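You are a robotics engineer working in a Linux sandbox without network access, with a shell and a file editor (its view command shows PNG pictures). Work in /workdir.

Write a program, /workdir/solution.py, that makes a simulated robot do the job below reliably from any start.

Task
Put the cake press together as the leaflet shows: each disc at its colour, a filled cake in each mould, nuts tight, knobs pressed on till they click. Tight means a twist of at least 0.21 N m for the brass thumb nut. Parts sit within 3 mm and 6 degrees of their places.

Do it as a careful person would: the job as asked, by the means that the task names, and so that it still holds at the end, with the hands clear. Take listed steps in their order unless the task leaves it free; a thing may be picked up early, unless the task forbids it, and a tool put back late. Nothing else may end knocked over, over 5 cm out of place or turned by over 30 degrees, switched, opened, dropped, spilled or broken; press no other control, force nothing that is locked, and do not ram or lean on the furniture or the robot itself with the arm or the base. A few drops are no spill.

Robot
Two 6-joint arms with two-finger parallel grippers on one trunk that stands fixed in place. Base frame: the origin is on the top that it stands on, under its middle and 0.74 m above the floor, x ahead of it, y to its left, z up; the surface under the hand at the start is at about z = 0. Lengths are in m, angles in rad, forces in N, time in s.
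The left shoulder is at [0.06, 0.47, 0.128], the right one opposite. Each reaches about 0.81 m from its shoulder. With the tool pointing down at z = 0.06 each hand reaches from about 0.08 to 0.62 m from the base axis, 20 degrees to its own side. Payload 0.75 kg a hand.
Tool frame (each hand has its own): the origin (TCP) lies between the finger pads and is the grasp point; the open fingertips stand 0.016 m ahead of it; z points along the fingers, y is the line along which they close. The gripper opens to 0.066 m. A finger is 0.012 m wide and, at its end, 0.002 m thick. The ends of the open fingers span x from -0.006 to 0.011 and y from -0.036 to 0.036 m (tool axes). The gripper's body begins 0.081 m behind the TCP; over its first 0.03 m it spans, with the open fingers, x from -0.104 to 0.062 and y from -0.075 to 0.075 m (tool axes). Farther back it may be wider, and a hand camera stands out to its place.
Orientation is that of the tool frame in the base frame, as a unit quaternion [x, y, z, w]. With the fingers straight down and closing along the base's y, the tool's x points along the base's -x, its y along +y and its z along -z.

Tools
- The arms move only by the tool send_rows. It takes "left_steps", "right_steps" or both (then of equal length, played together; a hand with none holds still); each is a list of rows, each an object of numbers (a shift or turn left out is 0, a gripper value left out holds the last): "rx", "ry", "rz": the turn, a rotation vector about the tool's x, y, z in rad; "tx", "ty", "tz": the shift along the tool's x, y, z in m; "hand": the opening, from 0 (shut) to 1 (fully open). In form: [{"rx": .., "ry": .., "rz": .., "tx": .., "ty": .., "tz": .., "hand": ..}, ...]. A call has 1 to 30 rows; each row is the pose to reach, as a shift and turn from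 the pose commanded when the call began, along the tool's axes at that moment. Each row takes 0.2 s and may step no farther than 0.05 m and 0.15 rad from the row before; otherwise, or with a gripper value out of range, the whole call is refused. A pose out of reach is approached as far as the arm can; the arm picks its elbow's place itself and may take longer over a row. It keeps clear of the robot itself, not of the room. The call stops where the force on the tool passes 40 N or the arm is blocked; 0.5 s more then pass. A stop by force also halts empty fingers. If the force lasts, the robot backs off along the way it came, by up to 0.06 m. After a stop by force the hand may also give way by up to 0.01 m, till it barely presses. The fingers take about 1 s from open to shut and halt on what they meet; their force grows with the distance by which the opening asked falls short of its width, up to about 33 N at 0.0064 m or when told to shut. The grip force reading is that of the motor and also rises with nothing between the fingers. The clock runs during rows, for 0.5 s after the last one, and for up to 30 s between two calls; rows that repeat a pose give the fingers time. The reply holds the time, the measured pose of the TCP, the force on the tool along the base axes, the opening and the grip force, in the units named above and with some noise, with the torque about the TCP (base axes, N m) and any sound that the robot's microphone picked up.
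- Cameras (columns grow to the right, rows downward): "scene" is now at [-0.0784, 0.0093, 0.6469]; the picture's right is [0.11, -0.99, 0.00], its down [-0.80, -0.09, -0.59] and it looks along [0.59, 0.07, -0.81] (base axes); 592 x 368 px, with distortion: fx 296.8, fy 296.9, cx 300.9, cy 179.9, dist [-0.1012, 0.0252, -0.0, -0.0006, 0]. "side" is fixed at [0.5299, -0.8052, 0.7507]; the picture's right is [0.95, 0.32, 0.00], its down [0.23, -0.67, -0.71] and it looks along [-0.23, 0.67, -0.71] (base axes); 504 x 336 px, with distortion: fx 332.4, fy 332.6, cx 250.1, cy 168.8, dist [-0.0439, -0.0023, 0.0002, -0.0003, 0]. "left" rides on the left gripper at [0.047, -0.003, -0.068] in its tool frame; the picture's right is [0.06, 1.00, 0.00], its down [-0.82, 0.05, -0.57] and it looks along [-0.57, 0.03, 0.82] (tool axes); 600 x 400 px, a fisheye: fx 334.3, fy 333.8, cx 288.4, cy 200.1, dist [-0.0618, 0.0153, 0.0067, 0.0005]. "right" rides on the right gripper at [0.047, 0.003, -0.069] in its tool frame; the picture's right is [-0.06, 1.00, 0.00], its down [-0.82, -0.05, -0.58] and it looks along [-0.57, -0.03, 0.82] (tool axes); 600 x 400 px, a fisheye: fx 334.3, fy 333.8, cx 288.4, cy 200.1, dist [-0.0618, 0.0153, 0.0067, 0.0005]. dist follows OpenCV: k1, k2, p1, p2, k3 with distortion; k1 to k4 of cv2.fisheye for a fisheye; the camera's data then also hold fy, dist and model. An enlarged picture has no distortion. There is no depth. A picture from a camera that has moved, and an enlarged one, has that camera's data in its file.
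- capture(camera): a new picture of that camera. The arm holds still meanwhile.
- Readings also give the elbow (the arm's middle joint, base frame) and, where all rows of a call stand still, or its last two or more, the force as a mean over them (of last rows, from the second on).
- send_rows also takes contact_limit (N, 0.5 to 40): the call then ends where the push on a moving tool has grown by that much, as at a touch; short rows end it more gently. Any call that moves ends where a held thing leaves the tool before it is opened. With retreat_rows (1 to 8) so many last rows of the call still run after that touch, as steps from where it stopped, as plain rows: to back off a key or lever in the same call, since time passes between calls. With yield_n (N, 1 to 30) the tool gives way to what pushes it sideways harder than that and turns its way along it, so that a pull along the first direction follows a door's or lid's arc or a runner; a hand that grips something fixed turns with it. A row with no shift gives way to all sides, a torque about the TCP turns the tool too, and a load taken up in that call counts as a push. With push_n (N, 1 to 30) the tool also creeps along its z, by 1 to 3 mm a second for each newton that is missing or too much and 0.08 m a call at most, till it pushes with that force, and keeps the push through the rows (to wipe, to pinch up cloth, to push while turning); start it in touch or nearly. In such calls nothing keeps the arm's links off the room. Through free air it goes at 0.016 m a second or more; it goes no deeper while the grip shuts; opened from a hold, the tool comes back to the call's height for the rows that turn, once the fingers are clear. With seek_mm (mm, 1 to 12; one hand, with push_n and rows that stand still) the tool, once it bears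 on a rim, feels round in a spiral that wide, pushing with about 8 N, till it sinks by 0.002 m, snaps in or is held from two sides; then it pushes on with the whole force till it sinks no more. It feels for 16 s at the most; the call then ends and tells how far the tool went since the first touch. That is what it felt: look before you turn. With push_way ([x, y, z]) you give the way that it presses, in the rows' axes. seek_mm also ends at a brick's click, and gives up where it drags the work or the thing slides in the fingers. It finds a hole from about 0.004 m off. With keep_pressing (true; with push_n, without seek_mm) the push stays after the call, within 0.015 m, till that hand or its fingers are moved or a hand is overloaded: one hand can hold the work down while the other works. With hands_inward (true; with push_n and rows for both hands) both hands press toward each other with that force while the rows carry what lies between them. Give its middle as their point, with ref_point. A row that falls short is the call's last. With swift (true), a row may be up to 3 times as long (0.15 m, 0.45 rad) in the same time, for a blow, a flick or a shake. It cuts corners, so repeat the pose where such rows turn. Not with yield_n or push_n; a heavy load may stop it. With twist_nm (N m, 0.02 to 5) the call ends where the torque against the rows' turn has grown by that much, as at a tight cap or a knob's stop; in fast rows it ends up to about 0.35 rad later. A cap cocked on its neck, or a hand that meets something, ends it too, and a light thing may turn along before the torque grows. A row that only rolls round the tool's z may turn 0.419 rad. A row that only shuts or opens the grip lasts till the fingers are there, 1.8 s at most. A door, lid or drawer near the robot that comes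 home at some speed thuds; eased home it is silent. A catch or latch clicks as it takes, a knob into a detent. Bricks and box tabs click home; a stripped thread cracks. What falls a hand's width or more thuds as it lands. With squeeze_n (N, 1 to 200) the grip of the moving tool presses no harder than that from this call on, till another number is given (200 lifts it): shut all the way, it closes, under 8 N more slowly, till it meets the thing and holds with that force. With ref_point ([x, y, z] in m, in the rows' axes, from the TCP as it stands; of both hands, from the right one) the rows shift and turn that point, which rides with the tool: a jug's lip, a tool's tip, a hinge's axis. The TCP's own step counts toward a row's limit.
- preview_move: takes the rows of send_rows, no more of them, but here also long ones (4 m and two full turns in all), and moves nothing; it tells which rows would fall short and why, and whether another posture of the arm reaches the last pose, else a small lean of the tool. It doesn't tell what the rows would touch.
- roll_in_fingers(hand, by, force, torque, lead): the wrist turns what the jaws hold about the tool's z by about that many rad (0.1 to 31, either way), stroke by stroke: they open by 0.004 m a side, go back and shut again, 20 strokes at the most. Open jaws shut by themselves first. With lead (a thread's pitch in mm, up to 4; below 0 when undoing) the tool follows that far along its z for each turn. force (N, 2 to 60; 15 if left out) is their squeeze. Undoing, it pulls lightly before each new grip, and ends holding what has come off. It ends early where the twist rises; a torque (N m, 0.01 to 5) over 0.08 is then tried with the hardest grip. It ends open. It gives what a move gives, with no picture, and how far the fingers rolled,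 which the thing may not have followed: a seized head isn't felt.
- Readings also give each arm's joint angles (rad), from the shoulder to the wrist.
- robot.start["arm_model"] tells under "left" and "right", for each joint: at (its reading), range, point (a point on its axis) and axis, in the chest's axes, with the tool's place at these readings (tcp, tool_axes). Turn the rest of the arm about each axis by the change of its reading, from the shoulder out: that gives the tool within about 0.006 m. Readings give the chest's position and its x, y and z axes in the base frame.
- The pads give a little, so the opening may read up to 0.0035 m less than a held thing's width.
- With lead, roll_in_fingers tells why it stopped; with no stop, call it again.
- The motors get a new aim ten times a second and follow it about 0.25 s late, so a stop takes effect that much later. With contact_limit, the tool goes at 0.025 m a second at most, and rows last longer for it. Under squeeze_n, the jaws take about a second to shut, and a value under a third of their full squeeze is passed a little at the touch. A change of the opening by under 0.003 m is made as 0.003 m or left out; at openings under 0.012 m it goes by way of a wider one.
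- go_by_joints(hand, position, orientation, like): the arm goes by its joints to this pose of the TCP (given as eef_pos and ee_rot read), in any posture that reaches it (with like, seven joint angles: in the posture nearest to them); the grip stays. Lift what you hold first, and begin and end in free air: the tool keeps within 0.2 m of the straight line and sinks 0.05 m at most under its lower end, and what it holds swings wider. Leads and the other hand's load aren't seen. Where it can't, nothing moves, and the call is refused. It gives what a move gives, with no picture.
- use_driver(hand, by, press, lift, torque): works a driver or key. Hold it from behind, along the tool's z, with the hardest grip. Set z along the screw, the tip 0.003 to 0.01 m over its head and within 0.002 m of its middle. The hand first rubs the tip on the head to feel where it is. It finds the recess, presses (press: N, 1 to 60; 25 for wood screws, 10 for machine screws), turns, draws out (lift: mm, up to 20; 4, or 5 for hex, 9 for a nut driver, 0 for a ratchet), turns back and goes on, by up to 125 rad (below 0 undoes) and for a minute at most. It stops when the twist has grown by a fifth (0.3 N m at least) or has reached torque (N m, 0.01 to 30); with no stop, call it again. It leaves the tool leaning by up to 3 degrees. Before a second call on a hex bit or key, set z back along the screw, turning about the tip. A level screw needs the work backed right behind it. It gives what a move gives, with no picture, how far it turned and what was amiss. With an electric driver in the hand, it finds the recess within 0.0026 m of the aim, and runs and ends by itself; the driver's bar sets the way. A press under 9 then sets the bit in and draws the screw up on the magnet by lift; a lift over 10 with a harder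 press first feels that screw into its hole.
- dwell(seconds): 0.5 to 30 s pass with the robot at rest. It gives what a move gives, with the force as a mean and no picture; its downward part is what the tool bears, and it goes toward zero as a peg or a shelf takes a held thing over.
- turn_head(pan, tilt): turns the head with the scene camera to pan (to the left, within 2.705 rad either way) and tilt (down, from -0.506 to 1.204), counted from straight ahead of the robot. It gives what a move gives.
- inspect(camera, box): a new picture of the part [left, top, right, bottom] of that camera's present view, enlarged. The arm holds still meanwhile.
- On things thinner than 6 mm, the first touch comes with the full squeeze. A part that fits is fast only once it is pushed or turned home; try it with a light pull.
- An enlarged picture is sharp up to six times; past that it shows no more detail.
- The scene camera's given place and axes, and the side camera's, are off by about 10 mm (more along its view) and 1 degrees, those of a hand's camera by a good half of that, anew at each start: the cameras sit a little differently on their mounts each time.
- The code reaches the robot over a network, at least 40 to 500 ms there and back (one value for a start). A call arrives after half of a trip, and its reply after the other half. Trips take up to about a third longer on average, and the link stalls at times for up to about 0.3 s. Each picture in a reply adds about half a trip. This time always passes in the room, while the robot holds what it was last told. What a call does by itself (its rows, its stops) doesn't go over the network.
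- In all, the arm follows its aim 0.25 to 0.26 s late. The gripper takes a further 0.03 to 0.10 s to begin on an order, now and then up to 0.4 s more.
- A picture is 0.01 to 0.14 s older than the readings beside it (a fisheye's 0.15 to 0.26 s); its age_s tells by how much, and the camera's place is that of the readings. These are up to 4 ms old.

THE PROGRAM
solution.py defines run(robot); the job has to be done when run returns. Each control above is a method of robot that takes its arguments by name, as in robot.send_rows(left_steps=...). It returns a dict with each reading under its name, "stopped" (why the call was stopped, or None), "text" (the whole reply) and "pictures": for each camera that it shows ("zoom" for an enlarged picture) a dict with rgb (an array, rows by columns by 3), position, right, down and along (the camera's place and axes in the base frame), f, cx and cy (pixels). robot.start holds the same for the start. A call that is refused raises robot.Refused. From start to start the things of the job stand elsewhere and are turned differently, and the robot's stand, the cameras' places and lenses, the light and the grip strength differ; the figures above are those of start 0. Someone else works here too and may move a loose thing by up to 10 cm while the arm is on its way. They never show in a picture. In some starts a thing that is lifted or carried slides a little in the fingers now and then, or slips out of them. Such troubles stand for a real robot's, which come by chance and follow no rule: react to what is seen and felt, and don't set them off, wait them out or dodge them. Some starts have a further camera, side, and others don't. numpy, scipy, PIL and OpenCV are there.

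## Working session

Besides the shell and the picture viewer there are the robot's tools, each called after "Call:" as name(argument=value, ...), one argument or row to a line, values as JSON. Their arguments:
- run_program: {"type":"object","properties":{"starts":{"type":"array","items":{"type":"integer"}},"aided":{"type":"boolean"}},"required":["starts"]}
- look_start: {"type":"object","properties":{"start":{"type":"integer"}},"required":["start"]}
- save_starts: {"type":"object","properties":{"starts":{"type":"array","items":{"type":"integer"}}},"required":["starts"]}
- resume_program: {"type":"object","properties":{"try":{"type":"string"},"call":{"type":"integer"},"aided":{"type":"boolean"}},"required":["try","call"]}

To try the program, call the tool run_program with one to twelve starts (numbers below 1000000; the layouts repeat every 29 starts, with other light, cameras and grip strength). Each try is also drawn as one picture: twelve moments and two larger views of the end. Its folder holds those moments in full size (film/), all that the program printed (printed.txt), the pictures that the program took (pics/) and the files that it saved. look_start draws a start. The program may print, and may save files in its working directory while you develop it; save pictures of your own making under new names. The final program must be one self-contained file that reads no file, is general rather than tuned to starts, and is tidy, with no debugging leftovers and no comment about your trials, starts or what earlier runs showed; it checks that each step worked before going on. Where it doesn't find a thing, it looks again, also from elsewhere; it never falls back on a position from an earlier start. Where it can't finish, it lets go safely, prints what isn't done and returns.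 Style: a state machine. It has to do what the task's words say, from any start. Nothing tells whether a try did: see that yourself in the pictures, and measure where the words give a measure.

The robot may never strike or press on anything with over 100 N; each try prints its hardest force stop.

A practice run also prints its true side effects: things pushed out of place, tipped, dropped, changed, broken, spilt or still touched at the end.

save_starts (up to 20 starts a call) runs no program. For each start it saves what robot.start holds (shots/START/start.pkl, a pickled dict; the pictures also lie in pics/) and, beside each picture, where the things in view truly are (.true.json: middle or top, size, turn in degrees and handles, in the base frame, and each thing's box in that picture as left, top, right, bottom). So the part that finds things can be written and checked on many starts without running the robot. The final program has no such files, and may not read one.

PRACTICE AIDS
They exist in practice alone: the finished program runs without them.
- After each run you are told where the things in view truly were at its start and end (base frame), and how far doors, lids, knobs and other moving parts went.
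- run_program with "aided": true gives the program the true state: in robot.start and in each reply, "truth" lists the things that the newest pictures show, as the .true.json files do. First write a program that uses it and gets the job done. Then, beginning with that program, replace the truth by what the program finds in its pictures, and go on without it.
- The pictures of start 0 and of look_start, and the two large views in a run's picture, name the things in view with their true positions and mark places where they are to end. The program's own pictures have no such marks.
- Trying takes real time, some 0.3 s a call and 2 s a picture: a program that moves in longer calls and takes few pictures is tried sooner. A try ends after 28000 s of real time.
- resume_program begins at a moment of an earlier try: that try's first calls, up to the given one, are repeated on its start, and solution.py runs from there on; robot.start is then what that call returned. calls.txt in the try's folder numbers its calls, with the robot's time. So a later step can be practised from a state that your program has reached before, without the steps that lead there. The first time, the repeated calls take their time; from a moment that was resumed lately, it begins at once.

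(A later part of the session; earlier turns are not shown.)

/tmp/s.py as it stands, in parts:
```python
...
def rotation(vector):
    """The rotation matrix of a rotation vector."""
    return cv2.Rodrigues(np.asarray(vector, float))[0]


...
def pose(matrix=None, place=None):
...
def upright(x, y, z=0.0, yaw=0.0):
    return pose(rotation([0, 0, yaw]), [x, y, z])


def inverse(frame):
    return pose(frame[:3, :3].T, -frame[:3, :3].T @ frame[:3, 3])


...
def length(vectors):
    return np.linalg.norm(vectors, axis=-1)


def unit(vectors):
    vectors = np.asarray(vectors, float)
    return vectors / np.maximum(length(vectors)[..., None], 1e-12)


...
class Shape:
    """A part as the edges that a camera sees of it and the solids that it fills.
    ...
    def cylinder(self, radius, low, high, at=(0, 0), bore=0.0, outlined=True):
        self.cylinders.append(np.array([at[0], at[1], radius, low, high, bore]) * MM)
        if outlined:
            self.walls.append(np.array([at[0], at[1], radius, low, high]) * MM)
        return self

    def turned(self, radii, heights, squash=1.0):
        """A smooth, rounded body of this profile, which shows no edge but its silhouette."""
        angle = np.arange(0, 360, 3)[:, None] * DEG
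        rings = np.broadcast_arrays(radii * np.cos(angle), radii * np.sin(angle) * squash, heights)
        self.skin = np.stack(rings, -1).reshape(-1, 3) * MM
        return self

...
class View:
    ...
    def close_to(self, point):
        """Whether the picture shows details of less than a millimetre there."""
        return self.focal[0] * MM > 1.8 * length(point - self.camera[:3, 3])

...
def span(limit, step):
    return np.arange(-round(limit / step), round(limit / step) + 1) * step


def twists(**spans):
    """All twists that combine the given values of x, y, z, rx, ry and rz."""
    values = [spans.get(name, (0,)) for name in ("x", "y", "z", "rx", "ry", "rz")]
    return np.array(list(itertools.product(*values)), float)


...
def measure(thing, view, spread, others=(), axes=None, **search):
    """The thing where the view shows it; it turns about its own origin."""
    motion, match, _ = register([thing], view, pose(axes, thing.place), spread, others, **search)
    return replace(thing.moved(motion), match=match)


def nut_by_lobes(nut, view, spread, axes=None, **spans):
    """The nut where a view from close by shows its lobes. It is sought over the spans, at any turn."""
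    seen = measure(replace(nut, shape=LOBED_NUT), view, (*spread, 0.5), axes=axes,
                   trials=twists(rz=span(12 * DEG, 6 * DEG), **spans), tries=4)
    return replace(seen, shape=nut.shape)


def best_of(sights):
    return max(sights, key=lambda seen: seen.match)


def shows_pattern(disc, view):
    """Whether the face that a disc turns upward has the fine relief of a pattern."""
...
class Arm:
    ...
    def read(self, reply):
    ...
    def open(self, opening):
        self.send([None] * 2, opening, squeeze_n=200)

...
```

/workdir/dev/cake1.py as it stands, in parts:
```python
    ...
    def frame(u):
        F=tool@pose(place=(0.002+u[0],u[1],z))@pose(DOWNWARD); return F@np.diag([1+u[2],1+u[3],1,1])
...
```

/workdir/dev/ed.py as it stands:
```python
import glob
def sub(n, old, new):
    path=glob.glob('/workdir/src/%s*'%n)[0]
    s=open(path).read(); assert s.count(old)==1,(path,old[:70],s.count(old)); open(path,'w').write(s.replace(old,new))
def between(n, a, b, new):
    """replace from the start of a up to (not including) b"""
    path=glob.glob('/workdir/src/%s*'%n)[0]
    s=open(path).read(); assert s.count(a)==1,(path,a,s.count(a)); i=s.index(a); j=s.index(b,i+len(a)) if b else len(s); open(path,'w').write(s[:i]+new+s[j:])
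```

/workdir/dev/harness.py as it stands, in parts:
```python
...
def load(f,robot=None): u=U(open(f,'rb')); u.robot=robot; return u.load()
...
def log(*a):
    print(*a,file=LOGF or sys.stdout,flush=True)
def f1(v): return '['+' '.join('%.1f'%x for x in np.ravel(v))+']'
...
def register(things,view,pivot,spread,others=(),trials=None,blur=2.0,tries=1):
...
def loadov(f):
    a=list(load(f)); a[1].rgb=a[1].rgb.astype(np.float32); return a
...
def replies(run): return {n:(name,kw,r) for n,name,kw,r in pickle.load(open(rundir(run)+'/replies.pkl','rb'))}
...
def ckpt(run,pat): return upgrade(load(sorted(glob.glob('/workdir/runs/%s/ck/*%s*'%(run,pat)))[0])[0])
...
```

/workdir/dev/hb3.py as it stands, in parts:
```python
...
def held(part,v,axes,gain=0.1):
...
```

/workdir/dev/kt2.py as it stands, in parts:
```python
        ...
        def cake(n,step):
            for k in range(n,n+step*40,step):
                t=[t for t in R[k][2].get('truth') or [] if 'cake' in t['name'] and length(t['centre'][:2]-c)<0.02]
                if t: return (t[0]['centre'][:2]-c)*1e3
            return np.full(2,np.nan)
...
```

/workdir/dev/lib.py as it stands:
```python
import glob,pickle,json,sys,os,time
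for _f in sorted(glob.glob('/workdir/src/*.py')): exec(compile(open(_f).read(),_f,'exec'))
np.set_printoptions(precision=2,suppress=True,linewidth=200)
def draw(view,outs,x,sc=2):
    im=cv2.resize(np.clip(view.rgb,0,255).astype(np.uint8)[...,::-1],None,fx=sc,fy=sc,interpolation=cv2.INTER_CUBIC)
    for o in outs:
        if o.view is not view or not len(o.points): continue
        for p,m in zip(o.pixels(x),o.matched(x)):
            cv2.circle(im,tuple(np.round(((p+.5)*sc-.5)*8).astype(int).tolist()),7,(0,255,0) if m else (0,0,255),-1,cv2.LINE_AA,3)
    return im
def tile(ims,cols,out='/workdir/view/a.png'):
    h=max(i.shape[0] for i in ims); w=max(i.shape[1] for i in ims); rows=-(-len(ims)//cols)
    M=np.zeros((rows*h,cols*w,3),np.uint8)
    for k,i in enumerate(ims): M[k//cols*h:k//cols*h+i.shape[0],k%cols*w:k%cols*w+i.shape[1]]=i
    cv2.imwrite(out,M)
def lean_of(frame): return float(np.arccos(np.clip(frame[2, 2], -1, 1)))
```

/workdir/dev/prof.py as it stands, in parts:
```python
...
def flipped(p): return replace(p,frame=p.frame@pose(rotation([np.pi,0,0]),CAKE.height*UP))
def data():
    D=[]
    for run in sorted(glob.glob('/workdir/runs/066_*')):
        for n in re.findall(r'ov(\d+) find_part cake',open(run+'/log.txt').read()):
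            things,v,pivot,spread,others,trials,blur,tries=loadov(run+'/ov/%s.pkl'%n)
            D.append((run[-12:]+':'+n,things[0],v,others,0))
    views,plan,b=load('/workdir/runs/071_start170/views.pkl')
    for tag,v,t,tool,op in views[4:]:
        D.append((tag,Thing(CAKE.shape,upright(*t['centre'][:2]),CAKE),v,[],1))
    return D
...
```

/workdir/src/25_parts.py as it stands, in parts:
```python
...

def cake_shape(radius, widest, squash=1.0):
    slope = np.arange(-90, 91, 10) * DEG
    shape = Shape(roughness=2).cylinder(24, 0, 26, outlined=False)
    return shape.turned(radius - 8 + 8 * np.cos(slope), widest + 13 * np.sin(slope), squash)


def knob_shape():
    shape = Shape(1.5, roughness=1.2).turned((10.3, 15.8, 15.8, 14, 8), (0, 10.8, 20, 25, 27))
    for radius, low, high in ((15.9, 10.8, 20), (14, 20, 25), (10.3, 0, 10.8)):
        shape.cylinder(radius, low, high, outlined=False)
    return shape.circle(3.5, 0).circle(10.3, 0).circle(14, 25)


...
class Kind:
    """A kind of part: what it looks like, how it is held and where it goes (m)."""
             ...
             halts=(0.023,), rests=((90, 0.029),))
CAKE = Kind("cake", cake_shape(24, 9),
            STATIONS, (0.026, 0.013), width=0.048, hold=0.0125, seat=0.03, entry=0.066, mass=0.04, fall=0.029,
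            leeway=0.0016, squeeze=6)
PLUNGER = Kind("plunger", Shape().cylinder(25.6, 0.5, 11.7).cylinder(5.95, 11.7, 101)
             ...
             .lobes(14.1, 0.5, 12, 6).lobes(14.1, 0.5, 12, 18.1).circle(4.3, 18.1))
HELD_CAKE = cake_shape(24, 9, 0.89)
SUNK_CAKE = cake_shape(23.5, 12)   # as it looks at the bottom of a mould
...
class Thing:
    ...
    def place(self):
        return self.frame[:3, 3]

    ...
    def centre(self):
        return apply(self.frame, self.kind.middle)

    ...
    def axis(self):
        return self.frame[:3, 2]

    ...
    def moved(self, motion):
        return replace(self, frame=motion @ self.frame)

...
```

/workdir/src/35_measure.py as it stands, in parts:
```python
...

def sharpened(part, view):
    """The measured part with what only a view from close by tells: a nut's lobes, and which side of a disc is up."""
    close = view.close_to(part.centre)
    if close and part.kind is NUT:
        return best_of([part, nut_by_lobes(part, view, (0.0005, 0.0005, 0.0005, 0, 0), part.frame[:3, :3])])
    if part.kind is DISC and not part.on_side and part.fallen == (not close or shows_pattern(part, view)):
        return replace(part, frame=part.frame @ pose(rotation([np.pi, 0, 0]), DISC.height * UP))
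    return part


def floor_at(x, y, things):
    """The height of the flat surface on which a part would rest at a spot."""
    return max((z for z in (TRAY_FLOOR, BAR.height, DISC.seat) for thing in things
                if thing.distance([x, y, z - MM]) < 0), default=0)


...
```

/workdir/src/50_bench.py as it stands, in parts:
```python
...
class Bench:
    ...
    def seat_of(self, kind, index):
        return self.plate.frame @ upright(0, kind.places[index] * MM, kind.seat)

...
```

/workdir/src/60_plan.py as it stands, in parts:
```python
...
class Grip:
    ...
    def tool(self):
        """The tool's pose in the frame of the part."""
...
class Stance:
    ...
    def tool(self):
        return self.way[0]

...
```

```bash
cd /workdir/dev; cat > prof3.py <<'E'
from prof import *
D=data()
tr=twists(x=span(.008,.001),y=span(.008,.001))
A=[measure(flipped(p) if inv else replace(p,frame=upright(*p.place)),v,(.01,.01,0,0,0,0),o,trials=tr,tries=3) for n,p,v,o,inv in D]
def shape(R,zw,ct,cb,top=26,bot=0):
    s=np.arange(-90,91,10)*DEG; up=s>0
    c=np.where(up,ct,cb); h=np.where(up,top-zw,zw-bot)
    return Shape(roughness=2).cylinder(24,0,26,outlined=False).turned(R-c+c*np.cos(s),zw+h*np.sin(s))
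inv=np.array([d[4] for d in D])>0
def ev(sh):
    S=[measure(replace(a,shape=sh),d[2],(.01,.01,0,0,0,0),d[3]) for a,d in zip(A,D)]
    m=np.array([s.match for s in S])
    z=np.array([measure(s,d[2],(.01,.01,.02,0,0,0),d[3]).place[2]-s.place[2] for s,d in zip(S,D)])*1e3
    f=np.array([measure(flipped(s),d[2],(.01,.01,0,0,0,0),d[3]).match for s,d in zip(S,D)])
    sh_=np.array([s.place-a.place for s,a in zip(S,A)])[~inv]*1e3
    return '%.3f %.3f | %.3f %.3f | z %.1f+-%.1f inv %s | margin min %.2f inv %s shift %.2f'%(m[~inv].mean(),m[~inv].min(),m[inv].mean(),m[inv].min(),z[~inv].mean(),z[~inv].std(),f1(z[inv]),(m-f)[~inv].min(),(m-f)[inv].round(2),length(sh_).mean())
print(ev(CAKE.shape)); print(ev(cake_shape(24,10)))
for p in [(24,10,12,7),(24,11,13,6),(24,10,13,6),(23.9,10,12,6),(23.8,10,11,6),(23.8,9,11,6),(24,11,12,7,25)]:
    print(p,ev(shape(*p)))
E
time python prof3.py
```

```text
0.846 0.636 | 0.756 0.564 | z 1.0+-0.7 inv [-0.3 -1.6 -1.9 -2.9 -3.5 -1.4 -2.7] | margin min 0.01 inv [ 0.23  0.19  0.   -0.11 -0.11  0.44  0.11] shift 0.01
0.882 0.797 | 0.817 0.636 | z 0.1+-0.7 inv [0.6 -0.6 -0.9 -1.9 -2.5 -0.4 -1.7] | margin min 0.02 inv [ 0.17  0.26  0.23 -0.11 -0.06  0.59  0.17] shift 0.40
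(24, 10, 12, 7) 0.877 0.775 | 0.879 0.807 | z -0.1+-0.6 inv [3.0 0.5 -0.4 0.1 -1.0 2.1 0.1] | margin min 0.02 inv [0.18 0.32 0.25 0.02 0.11 0.12 0.22] shift 0.58
(24, 11, 13, 6) 0.866 0.713 | 0.876 0.741 | z -0.3+-0.6 inv [2.5 0.6 0.1 -0.2 -1.4 1.2 -0.2] | margin min -0.04 inv [0.2  0.32 0.16 0.01 0.2  0.5  0.18] shift 0.65
(24, 10, 13, 6) 0.874 0.744 | 0.858 0.719 | z 0.2+-0.6 inv [2.4 0.2 -0.6 -0.4 -1.5 1.6 -0.3] | margin min 0.01 inv [0.21 0.31 0.26 0.03 0.14 0.49 0.19] shift 0.46
(23.9, 10, 12, 6) 0.876 0.756 | 0.883 0.789 | z 0.3+-0.6 inv [2.9 0.7 0.0 0.0 -1.3 1.8 -0.1] | margin min -0.00 inv [0.23 0.3  0.2  0.05 0.16 0.15 0.23] shift 0.57
(23.8, 10, 11, 6) 0.873 0.718 | 0.877 0.772 | z 0.3+-0.6 inv [3.4 1.2 0.6 0.3 -1.0 2.1 0.3] | margin min -0.00 inv [0.23 0.33 0.25 0.05 0.17 0.07 0.2 ] shift 0.70
(23.8, 9, 11, 6) 0.860 0.718 | 0.876 0.789 | z 0.7+-0.6 inv [3.3 0.7 -0.1 0.1 -1.0 2.1 0.2] | margin min -0.06 inv [0.22 0.34 0.11 0.05 0.14 0.14 0.25] shift 0.55
(24, 11, 12, 7, 25) 0.860 0.700 | 0.873 0.776 | z -0.0+-0.8 inv [3.2 1.0 0.4 0.3 -0.8 -0.3 0.3] | margin min -0.08 inv [0.2  0.31 0.17 0.03 0.15 0.13 0.2 ] shift 0.62
real	0m33.427s
user	0m33.171s
sys	0m0.218s
```

```bash
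cd /workdir; sed -n 135,336p src/40_arm.py; cat src/10_geometry.py | grep -A3 "^def " | head -70
```

```text
        trials = twists(x=shifts, y=shifts, z=span(0.03, 0.003))
        score = sum(outline.thinned(80).likeness(trials, 3) for outline in outlines)
        twist, covariance = fit(outlines, trials[score.argmax()], self.SPREAD[:6], (8, 6, 5, 4, 3, 2, 2, 2))
        if np.mean([outline.matched(twist).mean() for outline in outlines]) < 0.5:
            raise Setback("the fingers were not found in the hand's picture")
        self.errors[:6] = self.expected[:6] = twist
        self.certainty[:6, :6] = whitening(covariance + np.diag((self.NOISE / 10) ** 2))

    def learn(self, joints, camera, covariance):
        """Takes in one more measured pose of the camera."""
        self.sightings.append((joints, camera, whitening(covariance + np.diag(self.NOISE ** 2))))

        def misfit(errors):
            self.errors = errors
            gaps = [weight @ difference(inverse(seen) @ self.tool_at(read, 0) @ self.mount, np.eye(4))
                    for read, seen, weight in self.sightings]
            return np.concatenate(gaps + [self.certainty @ (errors - self.expected)])

        self.errors = least_squares(misfit, self.errors, x_scale=self.SPREAD, max_nfev=6).x


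def whitening(covariance):
    return np.linalg.inv(np.linalg.cholesky(covariance))


class Arm:
    """One arm. Its aims allow for sag and friction; its poses and joints are the true ones."""

    def __init__(self, robot, hand):
        self.robot, self.hand = robot, hand
        self.side = np.sign(SHOULDERS[hand][1])
        self.shoulder = upright(*np.array(SHOULDERS[hand]) * MM, 0.128)
        self.held = None      # a part, with its pose in the tool's frame
        self.command = None   # the pose last commanded, from the shoulder
        self.clicked = False  # whether it has heard something snap home
        self.read(robot.start)
        given = View(robot.start["pictures"][hand]).given
        self.geometry = Geometry(self.shoulder, inverse(self.shoulder @ self.read_pose) @ given)

    def read(self, reply):
        matrix = Rotation.from_quat(reply[self.hand + "_ee_rot"]).as_matrix()
        self.read_pose = inverse(self.shoulder) @ pose(matrix, reply[self.hand + "_eef_pos"])
        coarse = np.delete(reply[self.hand + "_joint angles"], 2) * np.where(JOINT_AXES @ UP, -self.side, 1)
        frames = joint_frames(coarse)
        rest = self.read_pose[:3, 3] - frames[6, :3, 3]
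        self.readings = coarse + np.linalg.lstsq(levers(frames, frames[6, :3, 3]).T, rest, rcond=0.02)[0]
        self.opening = reply[self.hand + "_gripper_width"]
        self.squeeze = reply[self.hand + "_gripper_force"]
        self.clicked |= any(sound in str(reply.get("heard")) for sound in ("snap", "click"))
        return reply

    @property
    def load(self):
        return self.held.kind.mass if self.held else 0.0

    @property
    def joints(self):
        return self.readings + self.geometry.slack(self.readings, self.load)

    @property
    def base(self):
        return self.geometry.base

    @property
    def limits(self):
        return np.array([JOINT_LOW, JOINT_HIGH]) + self.geometry.zeros

    @property
    def tool(self):
        return self.base @ joint_frames(self.joints)[6]

    def joints_for(self, tool):
        return joints_at(inverse(self.base) @ tool)

    def aim(self, joints, sense):
        """The command that brings the joints there as they turn in the given senses."""
        readings = self.geometry.readings_for(joints, self.load)
        torques = gravity_torques(readings, self.load)
        play = PLAY + PLAY_UNDER_LOAD * np.abs(torques)
        return joint_frames(readings - DROOP - SOFTNESS * torques + sense * play)[6]

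    def relax(self):
        """Commands the arm to stay where it is without pressing on anything."""
        aim = self.aim(self.joints, 0)
        goal = self.shoulder @ aim
        self.read(self.robot.go_by_joints(hand=self.hand, position=goal[:3, 3].tolist(),
                                          orientation=Rotation.from_matrix(goal[:3, :3]).as_quat().tolist()))
        self.command = aim

    def send(self, aims, opening=None, **options):
        """Sends one row for each aim; an aim of None holds the command."""
        if self.command is None:
            self.relax()
        rows = []
        for aim in aims:
            step = np.eye(4) if aim is None else inverse(self.command) @ aim
            rows.append(dict(zip(ROW_KEYS, difference(step, np.eye(4)).tolist())))
            if opening is not None:
                rows[-1]["hand"] = float(np.clip(opening / FULL_OPENING, 0, 1))
        reply = self.read(self.robot.send_rows(**{self.hand + "_steps": rows}, **options))
        if reply["stopped"] or "push_n" in options or "out of reach" in reply["text"]:
            self.command = None
        elif aims[-1] is not None:
            self.command = aims[-1]
        return reply

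    def follow(self, path):
        """Moves smoothly through joint angles that lie close together."""
        path = np.vstack([self.joints, np.clip(path, *self.limits)])
        tools = joint_frames(path)[:, 6]
        steps = np.array([difference(after, before) for before, after in zip(tools, tools[1:])])
        turns = np.abs(np.diff(path, axis=0))
        times = np.r_[0, np.cumsum(np.maximum.reduce([length(steps[:, :3]) / 0.022, length(steps[:, 3:]) / 0.075,
                                                      turns.max(1) / 0.075]) + 1e-9)]
        count = int(max(times[-1], 20 * np.sqrt(min(turns.sum(0).max(), 1)))) + 1
        if count > 28:
            half = np.searchsorted(times, times[-1] / 2)
            self.follow(path[1:half + 1])
            self.follow(path[half + 1:])
            return
        share = np.linspace(0, 1, count + 1)
        rows = np.array([np.interp(share ** 2 * (3 - 2 * share) * times[-1], times, angles) for angles in path.T]).T
        senses = np.sign(np.diff(rows, axis=0)) * (turns.sum(0) > LEAST_TURN)
        aims = [self.aim(joints, sense) for joints, sense in zip(rows[1:], senses)]
        reply = self.send(aims + [aims[-1], self.aim(rows[-1], 0)], swift=True)
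        if reply["stopped"]:
            raise Setback(f"the {self.hand} arm was stopped: {reply['stopped']}")

    def move_straight(self, goal):
        start = self.tool
        way = difference(goal, start)
        way[3:] *= np.abs(way[3:]) > 0.004
        count = int(max(length(way[:3]) / 0.01, length(way[3:]) / 0.03)) + 1
        self.follow([self.joints_for(nudged(start, way * (step + 1) / count)) for step in range(count)])

    def settle(self, goal, tolerance, tries=5):
        """Moves to the goal again and again till the tool is that close beside it."""
        for _ in range(tries):
            error = difference(goal, self.tool)
            if length(error[:2]) < tolerance and abs(error[2]) < tolerance + MM and length(error[3:]) < 0.012:
                return
            self.move_straight(goal)
        error = difference(goal, self.tool)
        if length(error[:2]) > tolerance + 0.003 or abs(error[2]) > 0.008:
            raise Setback(f"the {self.hand} hand does not get where it should")

    def push(self, tool, force):
        """Pushes from that pose of the tool with about that force."""
        joints = self.joints_for(tool)
        frames = joint_frames(joints)
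        torques = levers(frames, frames[6, :3, 3]) @ force
        sense = np.clip(torques / min(1, 0.3 * length(force)), -1, 1)
        return self.send([self.aim(joints + torques / STIFFNESS, sense)] * 3, swift=True)

    def sink_till_touch(self, depth=0.3, force=6):
        """Lets the tool sink under a light push till it rests on something, or by the depth."""
        start, sunk = self.tool, 0.0
        while sunk < depth:
            self.push(shifted(start, -sunk * UP), -force * UP)
            before, sunk = sunk, start[2, 3] - self.tool[2, 3]
            if sunk < before + MM:
                return

    def roll(self, angle, step, sink=0.0, **options):
        """Turns the last joint by the angle, a step in each row, while the tool sinks."""
        joints, count = self.joints, int(abs(angle) / step) + 1
        turns = self.joints_for(shifted(self.tool, -sink * UP)) - joints
        turns[5] = angle
        sense = np.sign(turns) * (np.abs(turns) > LEAST_TURN)
        return self.send([self.aim(joints + turns * (row + 1) / count, sense) for row in range(count)],
                         swift=True, **options)

    def open(self, opening):
        self.send([None] * 2, opening, squeeze_n=200)

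    def shut(self, force):
        self.send([None] * 4, 0.0, squeeze_n=force)

    @property
    def empty(self):
        """Whether shut fingers have met each other."""
        return self.opening < 0.002

    def grips(self, width):
        return 0.75 * width - 0.002 < self.opening < width + 0.002 and self.squeeze > 0.6

    def capture(self):
        return View(self.robot.capture(camera=self.hand)["pictures"][self.hand])

    def look(self):
        """A picture from the hand, with its true pose and the fingers masked."""
        view = self.capture()
        view.camera = self.tool @ self.geometry.mount
        points = finger_edges(self.opening).points
        mask = np.zeros(view.blocked.shape, np.uint8)
        for side in (-1, 1):
            finger = points[side * points[:, 1] > 0]
            root = [(x, side * (self.opening / 2 + y), -0.055) for x in (-0.029, 0.027) for y in (0.005, 0.03)]
            pixels = view.project(apply(self.tool, np.vstack([finger, root])))
            cv2.fillConvexPoly(mask, cv2.convexHull(np.int32(pixels)), 1)
        view.blocked = cv2.dilate(mask, np.ones((11, 11))) > 0
        return view
def rotation(vector):
    """The rotation matrix of a rotation vector."""
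    return cv2.Rodrigues(np.asarray(vector, float))[0]

--
def rotation_vector(matrix):
    return Rotation.from_matrix(matrix).as_rotvec()


def pose(matrix=None, place=None):
    result = np.eye(4)
    if matrix is not None:
        result[:3, :3] = matrix
--
def upright(x, y, z=0.0, yaw=0.0):
    return pose(rotation([0, 0, yaw]), [x, y, z])


def inverse(frame):
    return pose(frame[:3, :3].T, -frame[:3, :3].T @ frame[:3, 3])


def apply(frame, points):
    return np.asarray(points, float) @ frame[:3, :3].T + frame[:3, 3]


def shifted(frame, shift):
    return pose(frame[:3, :3], frame[:3, 3] + shift)


def nudged(frame, twist):
    """The frame shifted by twist[:3] and turned about its own origin by twist[3:]."""
    return pose(rotation(twist[3:]) @ frame[:3, :3], frame[:3, 3] + twist[:3])

--
def difference(frame, reference):
    """The twist that nudges the reference into the frame."""
    turn = rotation_vector(frame[:3, :3] @ reference[:3, :3].T)
    return np.r_[frame[:3, 3] - reference[:3, 3], turn]
--
def length(vectors):
    return np.linalg.norm(vectors, axis=-1)


def unit(vectors):
    vectors = np.asarray(vectors, float)
    return vectors / np.maximum(length(vectors)[..., None], 1e-12)

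--
def yaw_of(frame):
    return float(np.arctan2(frame[1, 0], frame[0, 0]))
```

```bash
cd /workdir/dev; grep -h -A12 "^CHOOSE.*cake" ../runs/070_start170/log.txt | head -50; grep -h -A12 "^CHOOSE.*cake" ../runs/066_*/log.txt | grep "part_in_fingers cake" | awk '{print $4,$5}' | tr -d '[m=' | python -c "
import sys,numpy as np
a=np.loadtxt(sys.stdin); print(len(a),a.mean(0),a.std(0),a.min(0),a.max(0))"; cat sc.py
```

```text
CHOOSE #461 t=0 cpu=0.7 cake 2 right final from [582.8 -246.0 -0.0] lean 20 cost 5.6
    ov1 find_part cake m=0.91 [-1.5 -0.5 -0.0 0.0 -0.0 -0.0]
    ov2 find_part cake m=0.89 [-1.0 0.3 0.0 0.0 -0.0 -0.0]
  APPROACH #461 t=808 cpu=0.3 
  GRASP #469 t=815 cpu=0.0 w=41.6 part-goal [279.9 -229.2 -16.1]
    ov3 part_in_fingers cake m=0.84 [-1.0 -0.0 -0.0 -0.0 0.0 -0.0]
    ov4 part_in_fingers cake m=0.90 [-0.8 -0.0 -0.0 -0.0 0.0 -0.0]
    ov5 part_in_fingers cake m=0.84 [-0.9 -0.0 -0.0 -0.0 0.0 -0.0]
  CARRY #472 t=840 cpu=1.4 w=41.6 part-goal [0.3 -0.8 49.2]
    ov6 part_in_fingers cake m=0.89 [-0.8 -0.0 -0.0 -0.0 0.0 -0.0]
    ov7 find_receiver mould m=0.00 [0.0 0.0 0.0 0.0 0.0 0.0]
    ov8 part_in_fingers cake m=0.80 [-0.4 -0.0 -0.0 -0.0 0.0 -0.0]
    ov9 find_receiver mould m=0.00 [0.0 0.0 0.0 0.0 0.0 0.0]
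180 [0.75922222 0.03944444] [0.11121778 0.58703561] [ 0.14 -1.7 ] [0.9 3.9]
"""sc.py RUNPAT: cake release details"""
from harness import *
for d in sorted(glob.glob('/workdir/runs/%s*'%sys.argv[1])):
    run=os.path.basename(d); R=replies(run); cks=sorted(glob.glob(d+'/ck/*'))
    for i,f in enumerate(cks):
        if 'SINK_CAKE' not in f: continue
        A=load(f)[0]; n=int(os.path.basename(f)[:4]); m=int(os.path.basename(cks[i+1])[:4]); arm=A.arm; g=A.transfer.goal[:3,3]; line=''
        for k in range(n,m+1):
            r=R[k][2]; c=[t for t in r.get('truth',[]) if 'cake' in t['name'] and length(np.array(t['centre'])[:2]-g[:2])<.02]
            if c and R[k][0]!='capture': line+=' | %.0f %s t%d'%(r[arm.hand+'_gripper_width']*1e3,','.join('%.0f'%x for x in (np.array(c[0]['centre'])-g)*1e3),c[0]['tilt'])
        print(run[:3],run[9:],'lean %3.0f'%(A.transfer.grip.lean/DEG),'held',f1(arm.held.centre*1e3),line)
```

```bash
cd /workdir/dev; cat vcake.py; cat cakes.py
```

```text
from harness import *
views,plan,b=load('/workdir/runs/071_start170/views.pkl'); ims=[]
for tag,v,t,tool,op in views:
    if tag in('over','down','clear'): continue
    p=v.project(np.array([t['centre']]))[0].astype(int); im=np.pad(np.uint8(np.clip(v.rgb,0,255)),((110,110),(110,110),(0,0)))
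    im=cv2.resize(im[p[1]+10:p[1]+210,p[0]+10:p[0]+210,::-1],None,fx=1.7,fy=1.7); cv2.putText(im,tag,(4,16),0,.55,(0,255,255),1); ims.append(im)
print(views[0][2])
cv2.imwrite('/workdir/view/a.png',np.vstack([np.hstack(ims[i:i+4]) for i in (0,4)]))
"""cakes.py RUN start:x,y ...: last hand picture of each cake in its mould (self-contained runs)"""
from lib import *
import re
ims=[]
for a in sys.argv[2:]:
    s,xy=a.split(':'); px,py=[float(v)*MM for v in xy.split(',')]; d='/workdir/runs/%s_start%s'%(sys.argv[1],s)
    fs=sorted([f for f in glob.glob(d+'/pics/*.json') if re.search(r'\d+_(left|right).json',f)],key=lambda f:int(os.path.basename(f).split('_')[0]))
    got={}
    for f in fs:
        j=json.load(open(f)); e=np.array(j['position'])
        for i,y in enumerate(STATIONS):
            c=np.array([px,py+y*MM,0.056]); w=c-e
            if not(0.125<-w[2]<0.175 and length(w[:2])<0.1): continue
            j['rgb']=cv2.imread(f[:-4]+'png')[...,::-1]; v=View(j); p=v.project(c)
            if not(abs(p[0]-288)<90 and 60<p[1]<360): continue
            x,yy=np.int32(p); patch=v.rgb[yy-12:yy+12,x-12:x+12].reshape(-1,3); col=np.median(patch,0)*v.gain
            if hue_gap(col,PASTRY)<0.12 and col.max()>0.2 and col[2]<0.72*col[1]:
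                im=np.pad(j['rgb'],((100,100),(100,100),(0,0)))[yy:yy+200,x:x+200][...,::-1].copy()
                cv2.putText(im,'%s %d #%s'%(s,i,os.path.basename(f).split('_')[0]),(3,14),0,.45,(0,255,255),1); got[i]=im
    ims+=[got.get(i,np.zeros((200,200,3),np.uint8)) for i in range(3)]
tile(ims,6)
```

```bash
cd /workdir/dev; cat > prof4.py <<'E'
from harness import *
import re
def bun(R=24,sq=1.0,zw=10,dz=0):
    s=np.arange(-90,91,10)*DEG; up=s>0
    c=np.where(up,12,7); h=np.where(up,26-zw,zw)
    return Shape(roughness=2).cylinder(24,0,26,outlined=False).turned(R-c+c*np.cos(s),dz+zw+h*np.sin(s),sq)
H=[];S=[]
for run in sorted(glob.glob('/workdir/runs/066_*')):
    txt=open(run+'/log.txt').read()
    for n in re.findall(r'ov(\d+) part_in_fingers cake',txt)[::3]: H.append(loadov(run+'/ov/%s.pkl'%n))
    for n,t in re.findall(r'ov(\d+) cake_in cake.*\n  VERIFY_CAKE.*TRUE \[(.*)\] tilt',txt):
        S.append((loadov(run+'/ov/%s.pkl'%n),np.array(t.split(),float),run))
print(len(H),len(S))
for name,sh in (('old',HELD_CAKE),('bun.89',bun(24,.89)),('bun.87',bun(24,.87)),('bun24.4',bun(24.4,.87))):
    o=[]
    for things,v,pivot,spread,others,trials,blur,tries in H:
        m,match,_=lib.register([replace(things[0],shape=sh)],v,pivot,spread,others,trials,blur,tries); o.append((match,(inverse(pivot)@m@pivot)[0,3]*1e3))
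    o=np.array(o); print(name,np.median(o,0),o.std(0),np.percentile(o[:,0],10))
for name,sh in (('old',SUNK_CAKE),('bun',bun()),('bun23.5',bun(23.5)),('bun23.5+2',bun(23.5,dz=2))):
    o=[]
    for (things,v,pivot,spread,others,trials,blur,tries),t,run in S:
        c=replace(things[0],shape=sh)
        m,match,_=lib.register([c],v,pivot,spread,others,trials,blur,tries); seen=c.moved(m)
        A=ckpt(os.path.basename(run),'CHOOSE'); i=np.argmin([abs(A.bench.seat_of(CAKE,k)[1,3]-c.place[1]) for k in range(3)]); seat=A.bench.seat_of(CAKE,i)[:3,3]
        e=(seen.place-seat)[:2]*1e3; way=unit((v.camera[:3,3]-seat)[:2])
        z=measure(seen,v,(.003,.003,.01,0,0,0),others,trials=twists(z=span(.008,.002)),tries=2).place[2]-seen.place[2]
        o.append((match,*(e-t[:2]),(e-t[:2])@way,z*1e3))
    o=np.array(o); print(name,np.median(o,0),o.std(0),np.percentile(o[:,0],10))
E
time python prof4.py
```

```text
61 70
old [0.77 0.03] [0.12 0.73] 0.6290322580645161
bun.89 [0.72 0.74] [0.11 0.79] 0.5833333333333334
bun.87 [0.76 0.84] [0.11 0.78] 0.6666666666666666
bun24.4 [0.68 0.57] [0.1  0.82] 0.5666666666666667
old [ 0.8  -0.4   0.06 -0.3   3.94] [0.06 0.63 0.86 0.59 1.76] 0.7024324324324325
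bun [ 0.83 -0.29  0.26 -0.55  2.95] [0.06 0.54 1.02 0.58 1.72] 0.735202205882353
bun23.5 [ 0.8  -0.09  0.68 -1.05  5.59] [0.05 0.79 1.5  0.59 1.7 ] 0.7
bun23.5+2 [ 0.8  -0.46 -0.01 -0.18  3.88] [0.06 0.66 0.84 0.57 1.7 ] 0.713871635610766
real	0m16.635s
user	0m14.328s
sys	0m0.842s
```

```bash
cd /workdir/dev; cat > sc2.py <<'E'
from harness import *
O=[]
for d in sorted(glob.glob('/workdir/runs/066*')+glob.glob('/workdir/runs/070*')):
    run=os.path.basename(d); R=replies(run); cks=sorted(glob.glob(d+'/ck/*'))
    for i,f in enumerate(cks):
        if 'SINK_CAKE' not in f: continue
        A=load(f)[0]; n=int(os.path.basename(f)[:4]); m=int(os.path.basename(cks[i+1])[:4]); arm=A.arm; g=A.transfer.goal[:3,3]
        X=unit(arm.tool[:3,0]*(1,1,0)); Y=np.cross(X,UP); seq=[]
        for k in range(n,m+1):
            if k not in R: continue
            r=R[k][2]; near=lambda s:[t for t in r.get('truth',[]) if s in t['name'] and length(np.array(t['centre'])[:2]-g[:2])<.02]
            c=near('cake'); mo=near('mould') or near('disc')
            if c:
                e=(np.array(c[0]['centre'])-(np.array(mo[0]['centre']) if mo else g))*1e3
                seq.append((r[arm.hand+'_gripper_width']*1e3,e@X,e@Y,c[0]['centre'][2]*1e3,c[0]['tilt'],bool(mo)))
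        seq=np.array(seq); held=seq[seq[:,3]>55]
        j=np.nonzero((seq[:,3]>55)&(seq[:,4]<45))[0][-1]
        print(run[:3],run[9:],'lean %3.0f'%(A.transfer.grip.lean/DEG),'heldx %.1f'%(arm.held.centre[0]*1e3),'first',f1(seq[0]),'last',f1(seq[j]),'next',f1(seq[j+1][[0,1,2,3,4]]),len(seq))
        O.append(seq[0])
print(np.mean(O,0),np.std(O,0))
E
python sc2.py
```

```text
066 169 lean  30 heldx 3.4 first [41.6 0.6 -1.3 82.0 1.0 1.0] last [41.6 0.9 -0.3 63.0 0.0 1.0] next [43.3 -0.3 2.2 43.0 0.0] 5
066 169 lean -10 heldx 0.7 first [41.6 1.0 -0.2 82.0 0.0 1.0] last [41.6 1.0 -0.2 59.0 0.0 1.0] next [42.7 1.0 -0.2 43.0 0.0] 5Traceback (most recent call last):
  File "/workdir/dev/sc2.py", line 15, in <module>
    seq.append((r[arm.hand+'_gripper_width']*1e3,e@X,e@Y,c[0]['centre'][2]*1e3,c[0]['tilt'],bool(mo)))
                ~^^^^^^^^^^^^^^^^^^^^^^^^^^^
KeyError: 'right_gripper_width'
```

```bash
cd /workdir/dev; sed -i "s/            if c:$/            if c and R[k][0] not in('capture','inspect'):/; s/'next',f1(seq\[j+1\]\[\[0,1,2,3,4\]\])/'next',f1(seq[min(j+1,len(seq)-1)][[0,1,2,3,4]])/" sc2.py; python sc2.py
```

```text
066 169 lean  30 heldx 3.4 first [41.6 0.6 -1.3 82.0 1.0 1.0] last [41.6 0.9 -0.3 63.0 0.0 1.0] next [43.3 -0.3 2.2 43.0 0.0] 5
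066 169 lean -10 heldx 0.7 first [41.6 1.0 -0.2 82.0 0.0 1.0] last [41.6 1.0 -0.2 59.0 0.0 1.0] next [42.7 1.0 -0.2 43.0 0.0] 5
066 169 lean   0 heldx 1.6 first [41.4 0.5 0.9 60.0 0.0 1.0] last [41.4 1.4 0.4 59.0 0.0 1.0] next [42.0 1.0 1.7 43.0 0.0] 5
066 170 lean -30 heldx 0.4 first [40.6 -0.4 1.4 60.0 1.0 1.0] last [40.6 -0.4 1.4 60.0 1.0 1.0] next [43.2 -1.9 -1.3 43.0 0.0] 4
066 170 lean  10 heldx 2.2 first [41.0 0.0 0.0 61.0 0.0 1.0] last [41.0 0.0 0.0 61.0 0.0 1.0] next [42.9 -2.6 -1.2 43.0 0.0] 4
066 171 lean   0 heldx 3.2 first [41.8 0.3 0.9 81.0 0.0 1.0] last [41.8 0.3 0.9 59.0 0.0 1.0] next [43.8 -1.0 -2.8 43.0 0.0] 5
066 171 lean   0 heldx 1.3 first [40.8 0.9 -0.3 81.0 1.0 1.0] last [40.8 0.9 -0.3 59.0 1.0 1.0] next [42.0 -1.0 -2.8 43.0 0.0] 5
066 171 lean   0 heldx 1.8 first [40.4 -1.4 -0.4 59.0 0.0 1.0] last [40.4 0.0 0.0 58.0 0.0 1.0] next [41.6 0.6 3.1 43.0 0.0] 5
066 172 lean -10 heldx 1.1 first [40.2 -1.0 0.0 61.0 0.0 1.0] last [40.2 -0.0 -1.0 62.0 0.0 1.0] next [42.0 -1.0 0.0 43.0 0.0] 5
066 172 lean   0 heldx 1.0 first [40.8 0.9 -0.5 60.0 0.0 1.0] last [40.8 0.9 -0.5 60.0 0.0 1.0] next [42.5 2.6 -1.5 43.0 0.0] 4
066 172 lean   0 heldx 3.3 first [41.0 0.0 0.0 81.0 0.0 1.0] last [41.0 0.0 0.0 61.0 0.0 1.0] next [43.6 -2.7 -0.7 43.0 0.0] 5
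066 173 lean  10 heldx 2.5 first [40.3 0.0 0.0 60.0 0.0 1.0] last [40.3 0.0 0.0 60.0 0.0 1.0] next [42.3 0.4 -1.4 43.0 0.0] 4
066 173 lean   0 heldx 2.2 first [41.3 0.5 0.9 82.0 0.0 1.0] last [41.3 0.9 -0.5 61.0 0.0 1.0] next [43.0 1.5 2.6 43.0 0.0] 6
066 173 lean   0 heldx 2.1 first [41.7 0.0 0.0 81.0 0.0 1.0] last [41.7 -0.6 -0.8 58.0 0.0 1.0] next [42.6 1.0 -3.5 43.0 0.0] 5
066 174 lean  10 heldx 3.2 first [41.0 0.0 0.0 79.0 0.0 1.0] last [39.2 0.0 0.0 58.0 0.0 1.0] next [40.3 -0.1 -2.2 43.0 0.0] 8
066 174 lean   0 heldx 1.7 first [41.8 0.0 0.0 59.0 0.0 1.0] last [40.3 0.0 0.0 60.0 0.0 1.0] next [43.6 0.1 2.2 43.0 0.0] 7
066 174 lean   0 heldx 1.8 first [40.7 0.0 0.0 59.0 0.0 1.0] last [40.0 0.0 0.0 59.0 0.0 1.0] next [42.8 1.9 1.2 43.0 0.0] 7
066 175 lean  20 heldx 2.5 first [40.8 -0.9 0.3 81.0 0.0 1.0] last [39.8 -0.9 0.3 60.0 0.0 1.0] next [41.5 -0.9 0.3 43.0 0.0] 5
066 175 lean   0 heldx 2.1 first [39.8 0.4 -1.4 80.0 0.0 1.0] last [39.8 0.9 -0.5 59.0 0.0 1.0] next [41.5 0.9 -0.5 43.0 0.0] 5
066 175 lean   0 heldx 2.0 first [41.1 -0.5 -0.9 58.0 0.0 1.0] last [41.1 -0.5 -0.9 58.0 0.0 1.0] next [42.5 -0.9 0.5 43.0 0.0] 4
066 176 lean  30 heldx 5.1 first [41.5 0.0 0.0 82.0 0.0 1.0] last [38.7 0.0 0.0 62.0 1.0 1.0] next [41.5 0.3 -2.2 43.0 0.0] 13
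066 176 lean  10 heldx 0.3 first [40.6 0.9 -0.3 64.0 0.0 1.0] last [40.6 0.0 0.0 63.0 0.0 1.0] next [41.5 -2.2 -0.3 43.0 0.0] 6
066 176 lean   0 heldx 1.1 first [42.2 0.9 -0.5 80.0 0.0 1.0] last [40.3 -0.5 -0.9 60.0 0.0 1.0] next [41.8 -0.7 2.7 43.0 0.0] 8
066 177 lean  10 heldx 3.3 first [41.8 0.0 0.0 61.0 0.0 1.0] last [41.8 0.0 0.0 61.0 0.0 1.0] next [43.7 -1.9 -1.2 43.0 0.0] 4
066 177 lean   0 heldx 1.5 first [41.4 0.0 0.0 81.0 1.0 1.0] last [41.4 0.0 0.0 60.0 1.0 1.0] next [42.6 -0.1 -2.2 43.0 0.0] 6
066 177 lean   0 heldx 1.7 first [40.7 0.0 0.0 58.0 1.0 1.0] last [40.7 0.0 0.0 58.0 1.0 1.0] next [41.8 0.8 -0.6 43.0 0.0] 4
066 178 lean  10 heldx 3.1 first [41.5 0.5 0.9 81.0 0.0 1.0] last [41.5 -0.9 0.5 61.0 1.0 1.0] next [43.9 -0.5 -0.9 43.0 0.0] 5
066 178 lean   0 heldx 2.4 first [41.0 2.2 -0.1 58.0 0.0 1.0] last [41.0 1.4 0.4 59.0 0.0 1.0] next [43.1 -0.7 2.7 43.0 0.0] 5
066 178 lean   0 heldx 1.9 first [41.4 0.9 -0.5 59.0 1.0 1.0] last [41.4 0.9 -0.5 59.0 1.0 1.0] next [43.0 0.7 -2.7 43.0 0.0] 4
066 179 lean  10 heldx 2.7 first [40.6 1.3 0.6 61.0 0.0 1.0] last [40.6 2.2 0.3 61.0 0.0 1.0] next [43.7 1.3 0.6 43.0 0.0] 6
066 179 lean   0 heldx 3.3 first [42.2 0.0 0.0 80.0 0.0 1.0] last [42.2 0.9 -0.5 59.0 0.0 1.0] next [43.1 -0.7 2.7 43.0 0.0] 5
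066 179 lean   0 heldx 3.4 first [42.2 0.0 0.0 60.0 0.0 1.0] last [42.2 0.0 0.0 60.0 0.0 1.0] next [44.0 -3.2 -1.6 43.0 0.0] 4
066 180 lean  10 heldx 2.5 first [41.6 -0.3 -0.9 81.0 1.0 1.0] last [40.5 -0.9 0.3 61.0 1.0 1.0] next [43.2 0.1 3.2 43.0 0.0] 6
066 180 lean   0 heldx 1.5 first [40.0 1.4 0.4 81.0 1.0 1.0] last [40.0 1.4 0.4 59.0 1.0 1.0] next [41.8 2.2 -0.1 43.0 0.0] 5
066 180 lean   0 heldx 2.2 first [41.8 0.0 0.0 58.0 1.0 1.0] last [40.8 0.0 0.0 60.0 0.0 1.0] next [43.7 -0.4 1.4 43.0 0.0] 7
070 170 lean -20 heldx 0.8 first [41.6 0.0 0.0 61.0 1.0 1.0] last [41.6 0.0 0.0 61.0 1.0 1.0] next [44.5 2.6 3.1 54.0 90.0] 4
[41.16  0.24 -0.03 69.81  0.28  1.  ] [ 0.62  0.69  0.57 10.6   0.45  0.  ]
```

```bash
cd /workdir/dev; cp -r ../src ../src_071; python - <<'E'
from ed import *
between('25','def cake_shape(','def knob_shape','''def cake_shape(radius, widest, corners=(8, 8), halves=(13, 13), squash=1.0):
    """A bun: its radius, the height at which it is widest, and how it rounds off below and above that."""
    slope = np.arange(-90, 91, 10) * DEG
    corner, half = (np.where(slope < 0, *pair) for pair in (corners, halves))
    shape = Shape(roughness=2).cylinder(24, 0, 26, outlined=False)
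    return shape.turned(radius - corner + corner * np.cos(slope), widest + half * np.sin(slope), squash)


''')
sub('25','Kind("cake", cake_shape(24, 9),','Kind("cake", cake_shape(24, 10, (7, 12), (10, 16)),')
sub('25','leeway=0.0016, squeeze=6)','leeway=0.0016, squeeze=6, rests=((65, 0.024), (180, 0.026)))')
sub('25','HELD_CAKE = cake_shape(24, 9, 0.89)','HELD_CAKE = cake_shape(24, 9, squash=0.89)')
between('35','def sharpened(','def floor_at','''def on_other_face(part, view):
    """Whether a disc or a cake lies the other way up than thought. From afar they pass for upright."""
    if not view.close_to(part.centre):
        return part.fallen
    if part.kind is DISC:
        return part.fallen == shows_pattern(part, view)
    shifts = span(0.004, 0.001)
    seen = measure(part, view, (0.01, 0.01, 0.02, 0, 0, 0), tries=3,
                   trials=twists(x=shifts, y=shifts, z=np.arange(0, 0.009, 0.002) * part.axis[2]))
    return seen.match > part.match and (seen.place - part.place) @ part.axis > 0.003


def sharpened(part, view):
    """The measured part with what only a view from close by tells: a nut's lobes, or which face is up."""
    if part.kind is NUT and view.close_to(part.centre):
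        return best_of([part, nut_by_lobes(part, view, (0.0005, 0.0005, 0.0005, 0, 0), part.frame[:3, :3])])
    if part.kind in (DISC, CAKE) and not part.on_side and on_other_face(part, view):
        return replace(part, frame=part.frame @ pose(rotation([np.pi, 0, 0]), part.kind.height * UP))
    return part


''')
E
cat > prof5.py <<'E'
from prof import *
D=data(); tr=twists(x=span(.008,.001),y=span(.008,.001)); res=Counter()
for name,p,v,others,inv in D:
    p=replace(p,frame=upright(*p.place),shape=CAKE.shape)
    for hyp in (0,1):
        a=measure(flipped(p) if hyp else p,v,(.01,.01,0.0005,0,0,0),others,trials=tr,tries=3)
        f=on_other_face(a,v); ok=f==(hyp!=inv); res[inv,hyp,bool(ok)]+=1
        if not ok or inv: print(name,'truth',inv,'hyp',hyp,'m %.2f'%a.match,ok)
print(res)
E
time python prof5.py; grep -n "axes = np.c_\|side = unit" ../src/*.py
```

```text
066_start169:129 truth 0 hyp 1 m 0.75 False
066_start169:130 truth 0 hyp 1 m 0.72 False
066_start169:159 truth 0 hyp 1 m 0.84 False
066_start173:144 truth 0 hyp 1 m 0.79 False
066_start173:158 truth 0 hyp 1 m 0.74 False
066_start174:172 truth 0 hyp 1 m 0.81 False
066_start176:129 truth 0 hyp 1 m 0.66 False
066_start176:130 truth 0 hyp 1 m 0.68 False
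066_start178:145 truth 0 hyp 1 m 0.79 False
066_start179:159 truth 0 hyp 1 m 0.78 False
066_start179:173 truth 0 hyp 1 m 0.82 False
066_start180:186 truth 0 hyp 1 m 0.77 False
clear truth 1 hyp 0 m 0.72 True
clear truth 1 hyp 1 m 0.91 True
edge 0 0 truth 1 hyp 0 m 0.70 True
edge 0 0 truth 1 hyp 1 m 0.93 True
edge 40 -30 truth 1 hyp 0 m 0.73 True
edge 40 -30 truth 1 hyp 1 m 0.93 True
edge 80 30 truth 1 hyp 0 m 0.84 False
edge 80 30 truth 1 hyp 1 m 0.87 True
edge 120 40 truth 1 hyp 0 m 0.75 False
edge 120 40 truth 1 hyp 1 m 0.86 True
edge 40 40 truth 1 hyp 0 m 0.67 False
edge 40 40 truth 1 hyp 1 m 0.79 True
edge 80 0 truth 1 hyp 0 m 0.78 True
edge 80 0 truth 1 hyp 1 m 0.87 True
Counter({(0, 0, True): 76, (0, 1, True): 64, (0, 1, False): 12, (1, 1, True): 7, (1, 0, True): 4, (1, 0, False): 3})
../src/35_measure.py:197:        side = unit(np.cross(axes[:, 1], part.axis))
../src/35_measure.py:198:        axes = np.c_[side, np.cross(part.axis, side), part.axis]
real	0m16.664s
user	0m16.359s
sys	0m0.321s
```

```bash
cd /workdir/dev; cat > prof6.py <<'E'
from prof import *
D=data(); tr=twists(x=span(.008,.001),y=span(.008,.001)); O={}
def rise1(cake,view):
    up=replace(cake,frame=upright(*(cake.centre-CAKE.middle))); s=span(.004,.001)
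    seen=measure(up,view,(.01,.01,.02,0,0,0),trials=twists(x=s,y=s,z=np.arange(0,.009,.002)),tries=3)
    return (seen.place[2]-up.place[2])*1e3
def rise2(cake,view):
    base=cake.centre-CAKE.middle; s=span(.005,.001); m=[]
    for fr in (upright(*base),upright(*base)@pose(rotation([np.pi,0,0]),CAKE.height*UP)):
        seen=measure(replace(cake,frame=fr),view,(.01,.01,.02,0,0,0),trials=twists(x=s,y=s),tries=2); m.append(seen.place[2]-fr[2,3])
    return (m[0]+m[1])*1e3
def rise3(cake,view):
    base=cake.centre-CAKE.middle; s=span(.005,.001); m=[]
    for fr in (upright(*base),upright(*base)@pose(rotation([np.pi,0,0]),CAKE.height*UP)):
        m.append(measure(replace(cake,frame=fr,shape=FINE),view,(.01,.01,.0007,0,0,0),trials=twists(x=s,y=s),tries=3).match)
    return (m[1]-m[0])*10
FINE=copy(CAKE.shape); FINE.roughness=1.3
for name,p,v,others,inv in D:
    p=replace(p,frame=upright(*p.place),shape=CAKE.shape)
    for hyp in (0,1):
        a=measure(flipped(p) if hyp else p,v,(.01,.01,0.0005,0,0,0),others,trials=tr,tries=3)
        O.setdefault(inv,[]).append([f(a,v) for f in (rise1,rise2,rise3)])
u=np.array(O[0]); print(u.mean(0),u.std(0),np.sort(u,0)[-5:]); print(np.array(O[1]).T)
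E
time python prof6.py
```

```text
[-0.03 -3.85 -0.54] [0.6  2.03 0.8 ] [[1.23 0.98 0.9 ]
 [1.31 1.26 1.01]
 [1.39 1.62 1.03]
 [1.65 2.04 1.14]
 [1.68 5.8  1.15]]
[[ 6.52  6.55  5.05  5.15  4.8   5.07 -0.89 -0.82  2.65  3.16  1.27  1.22  3.87  4.06]
 [ 9.41  9.37  5.4   5.58  4.18  4.74 -0.78 -0.72  1.38  2.32  3.25  6.19  3.74  4.17]
 [ 0.66  0.52  2.49  2.61  1.01  1.38  0.16  0.49  2.14  1.96  1.93  1.75  0.16  0.04]]
real	0m34.812s
user	0m34.411s
sys	0m0.248s
```

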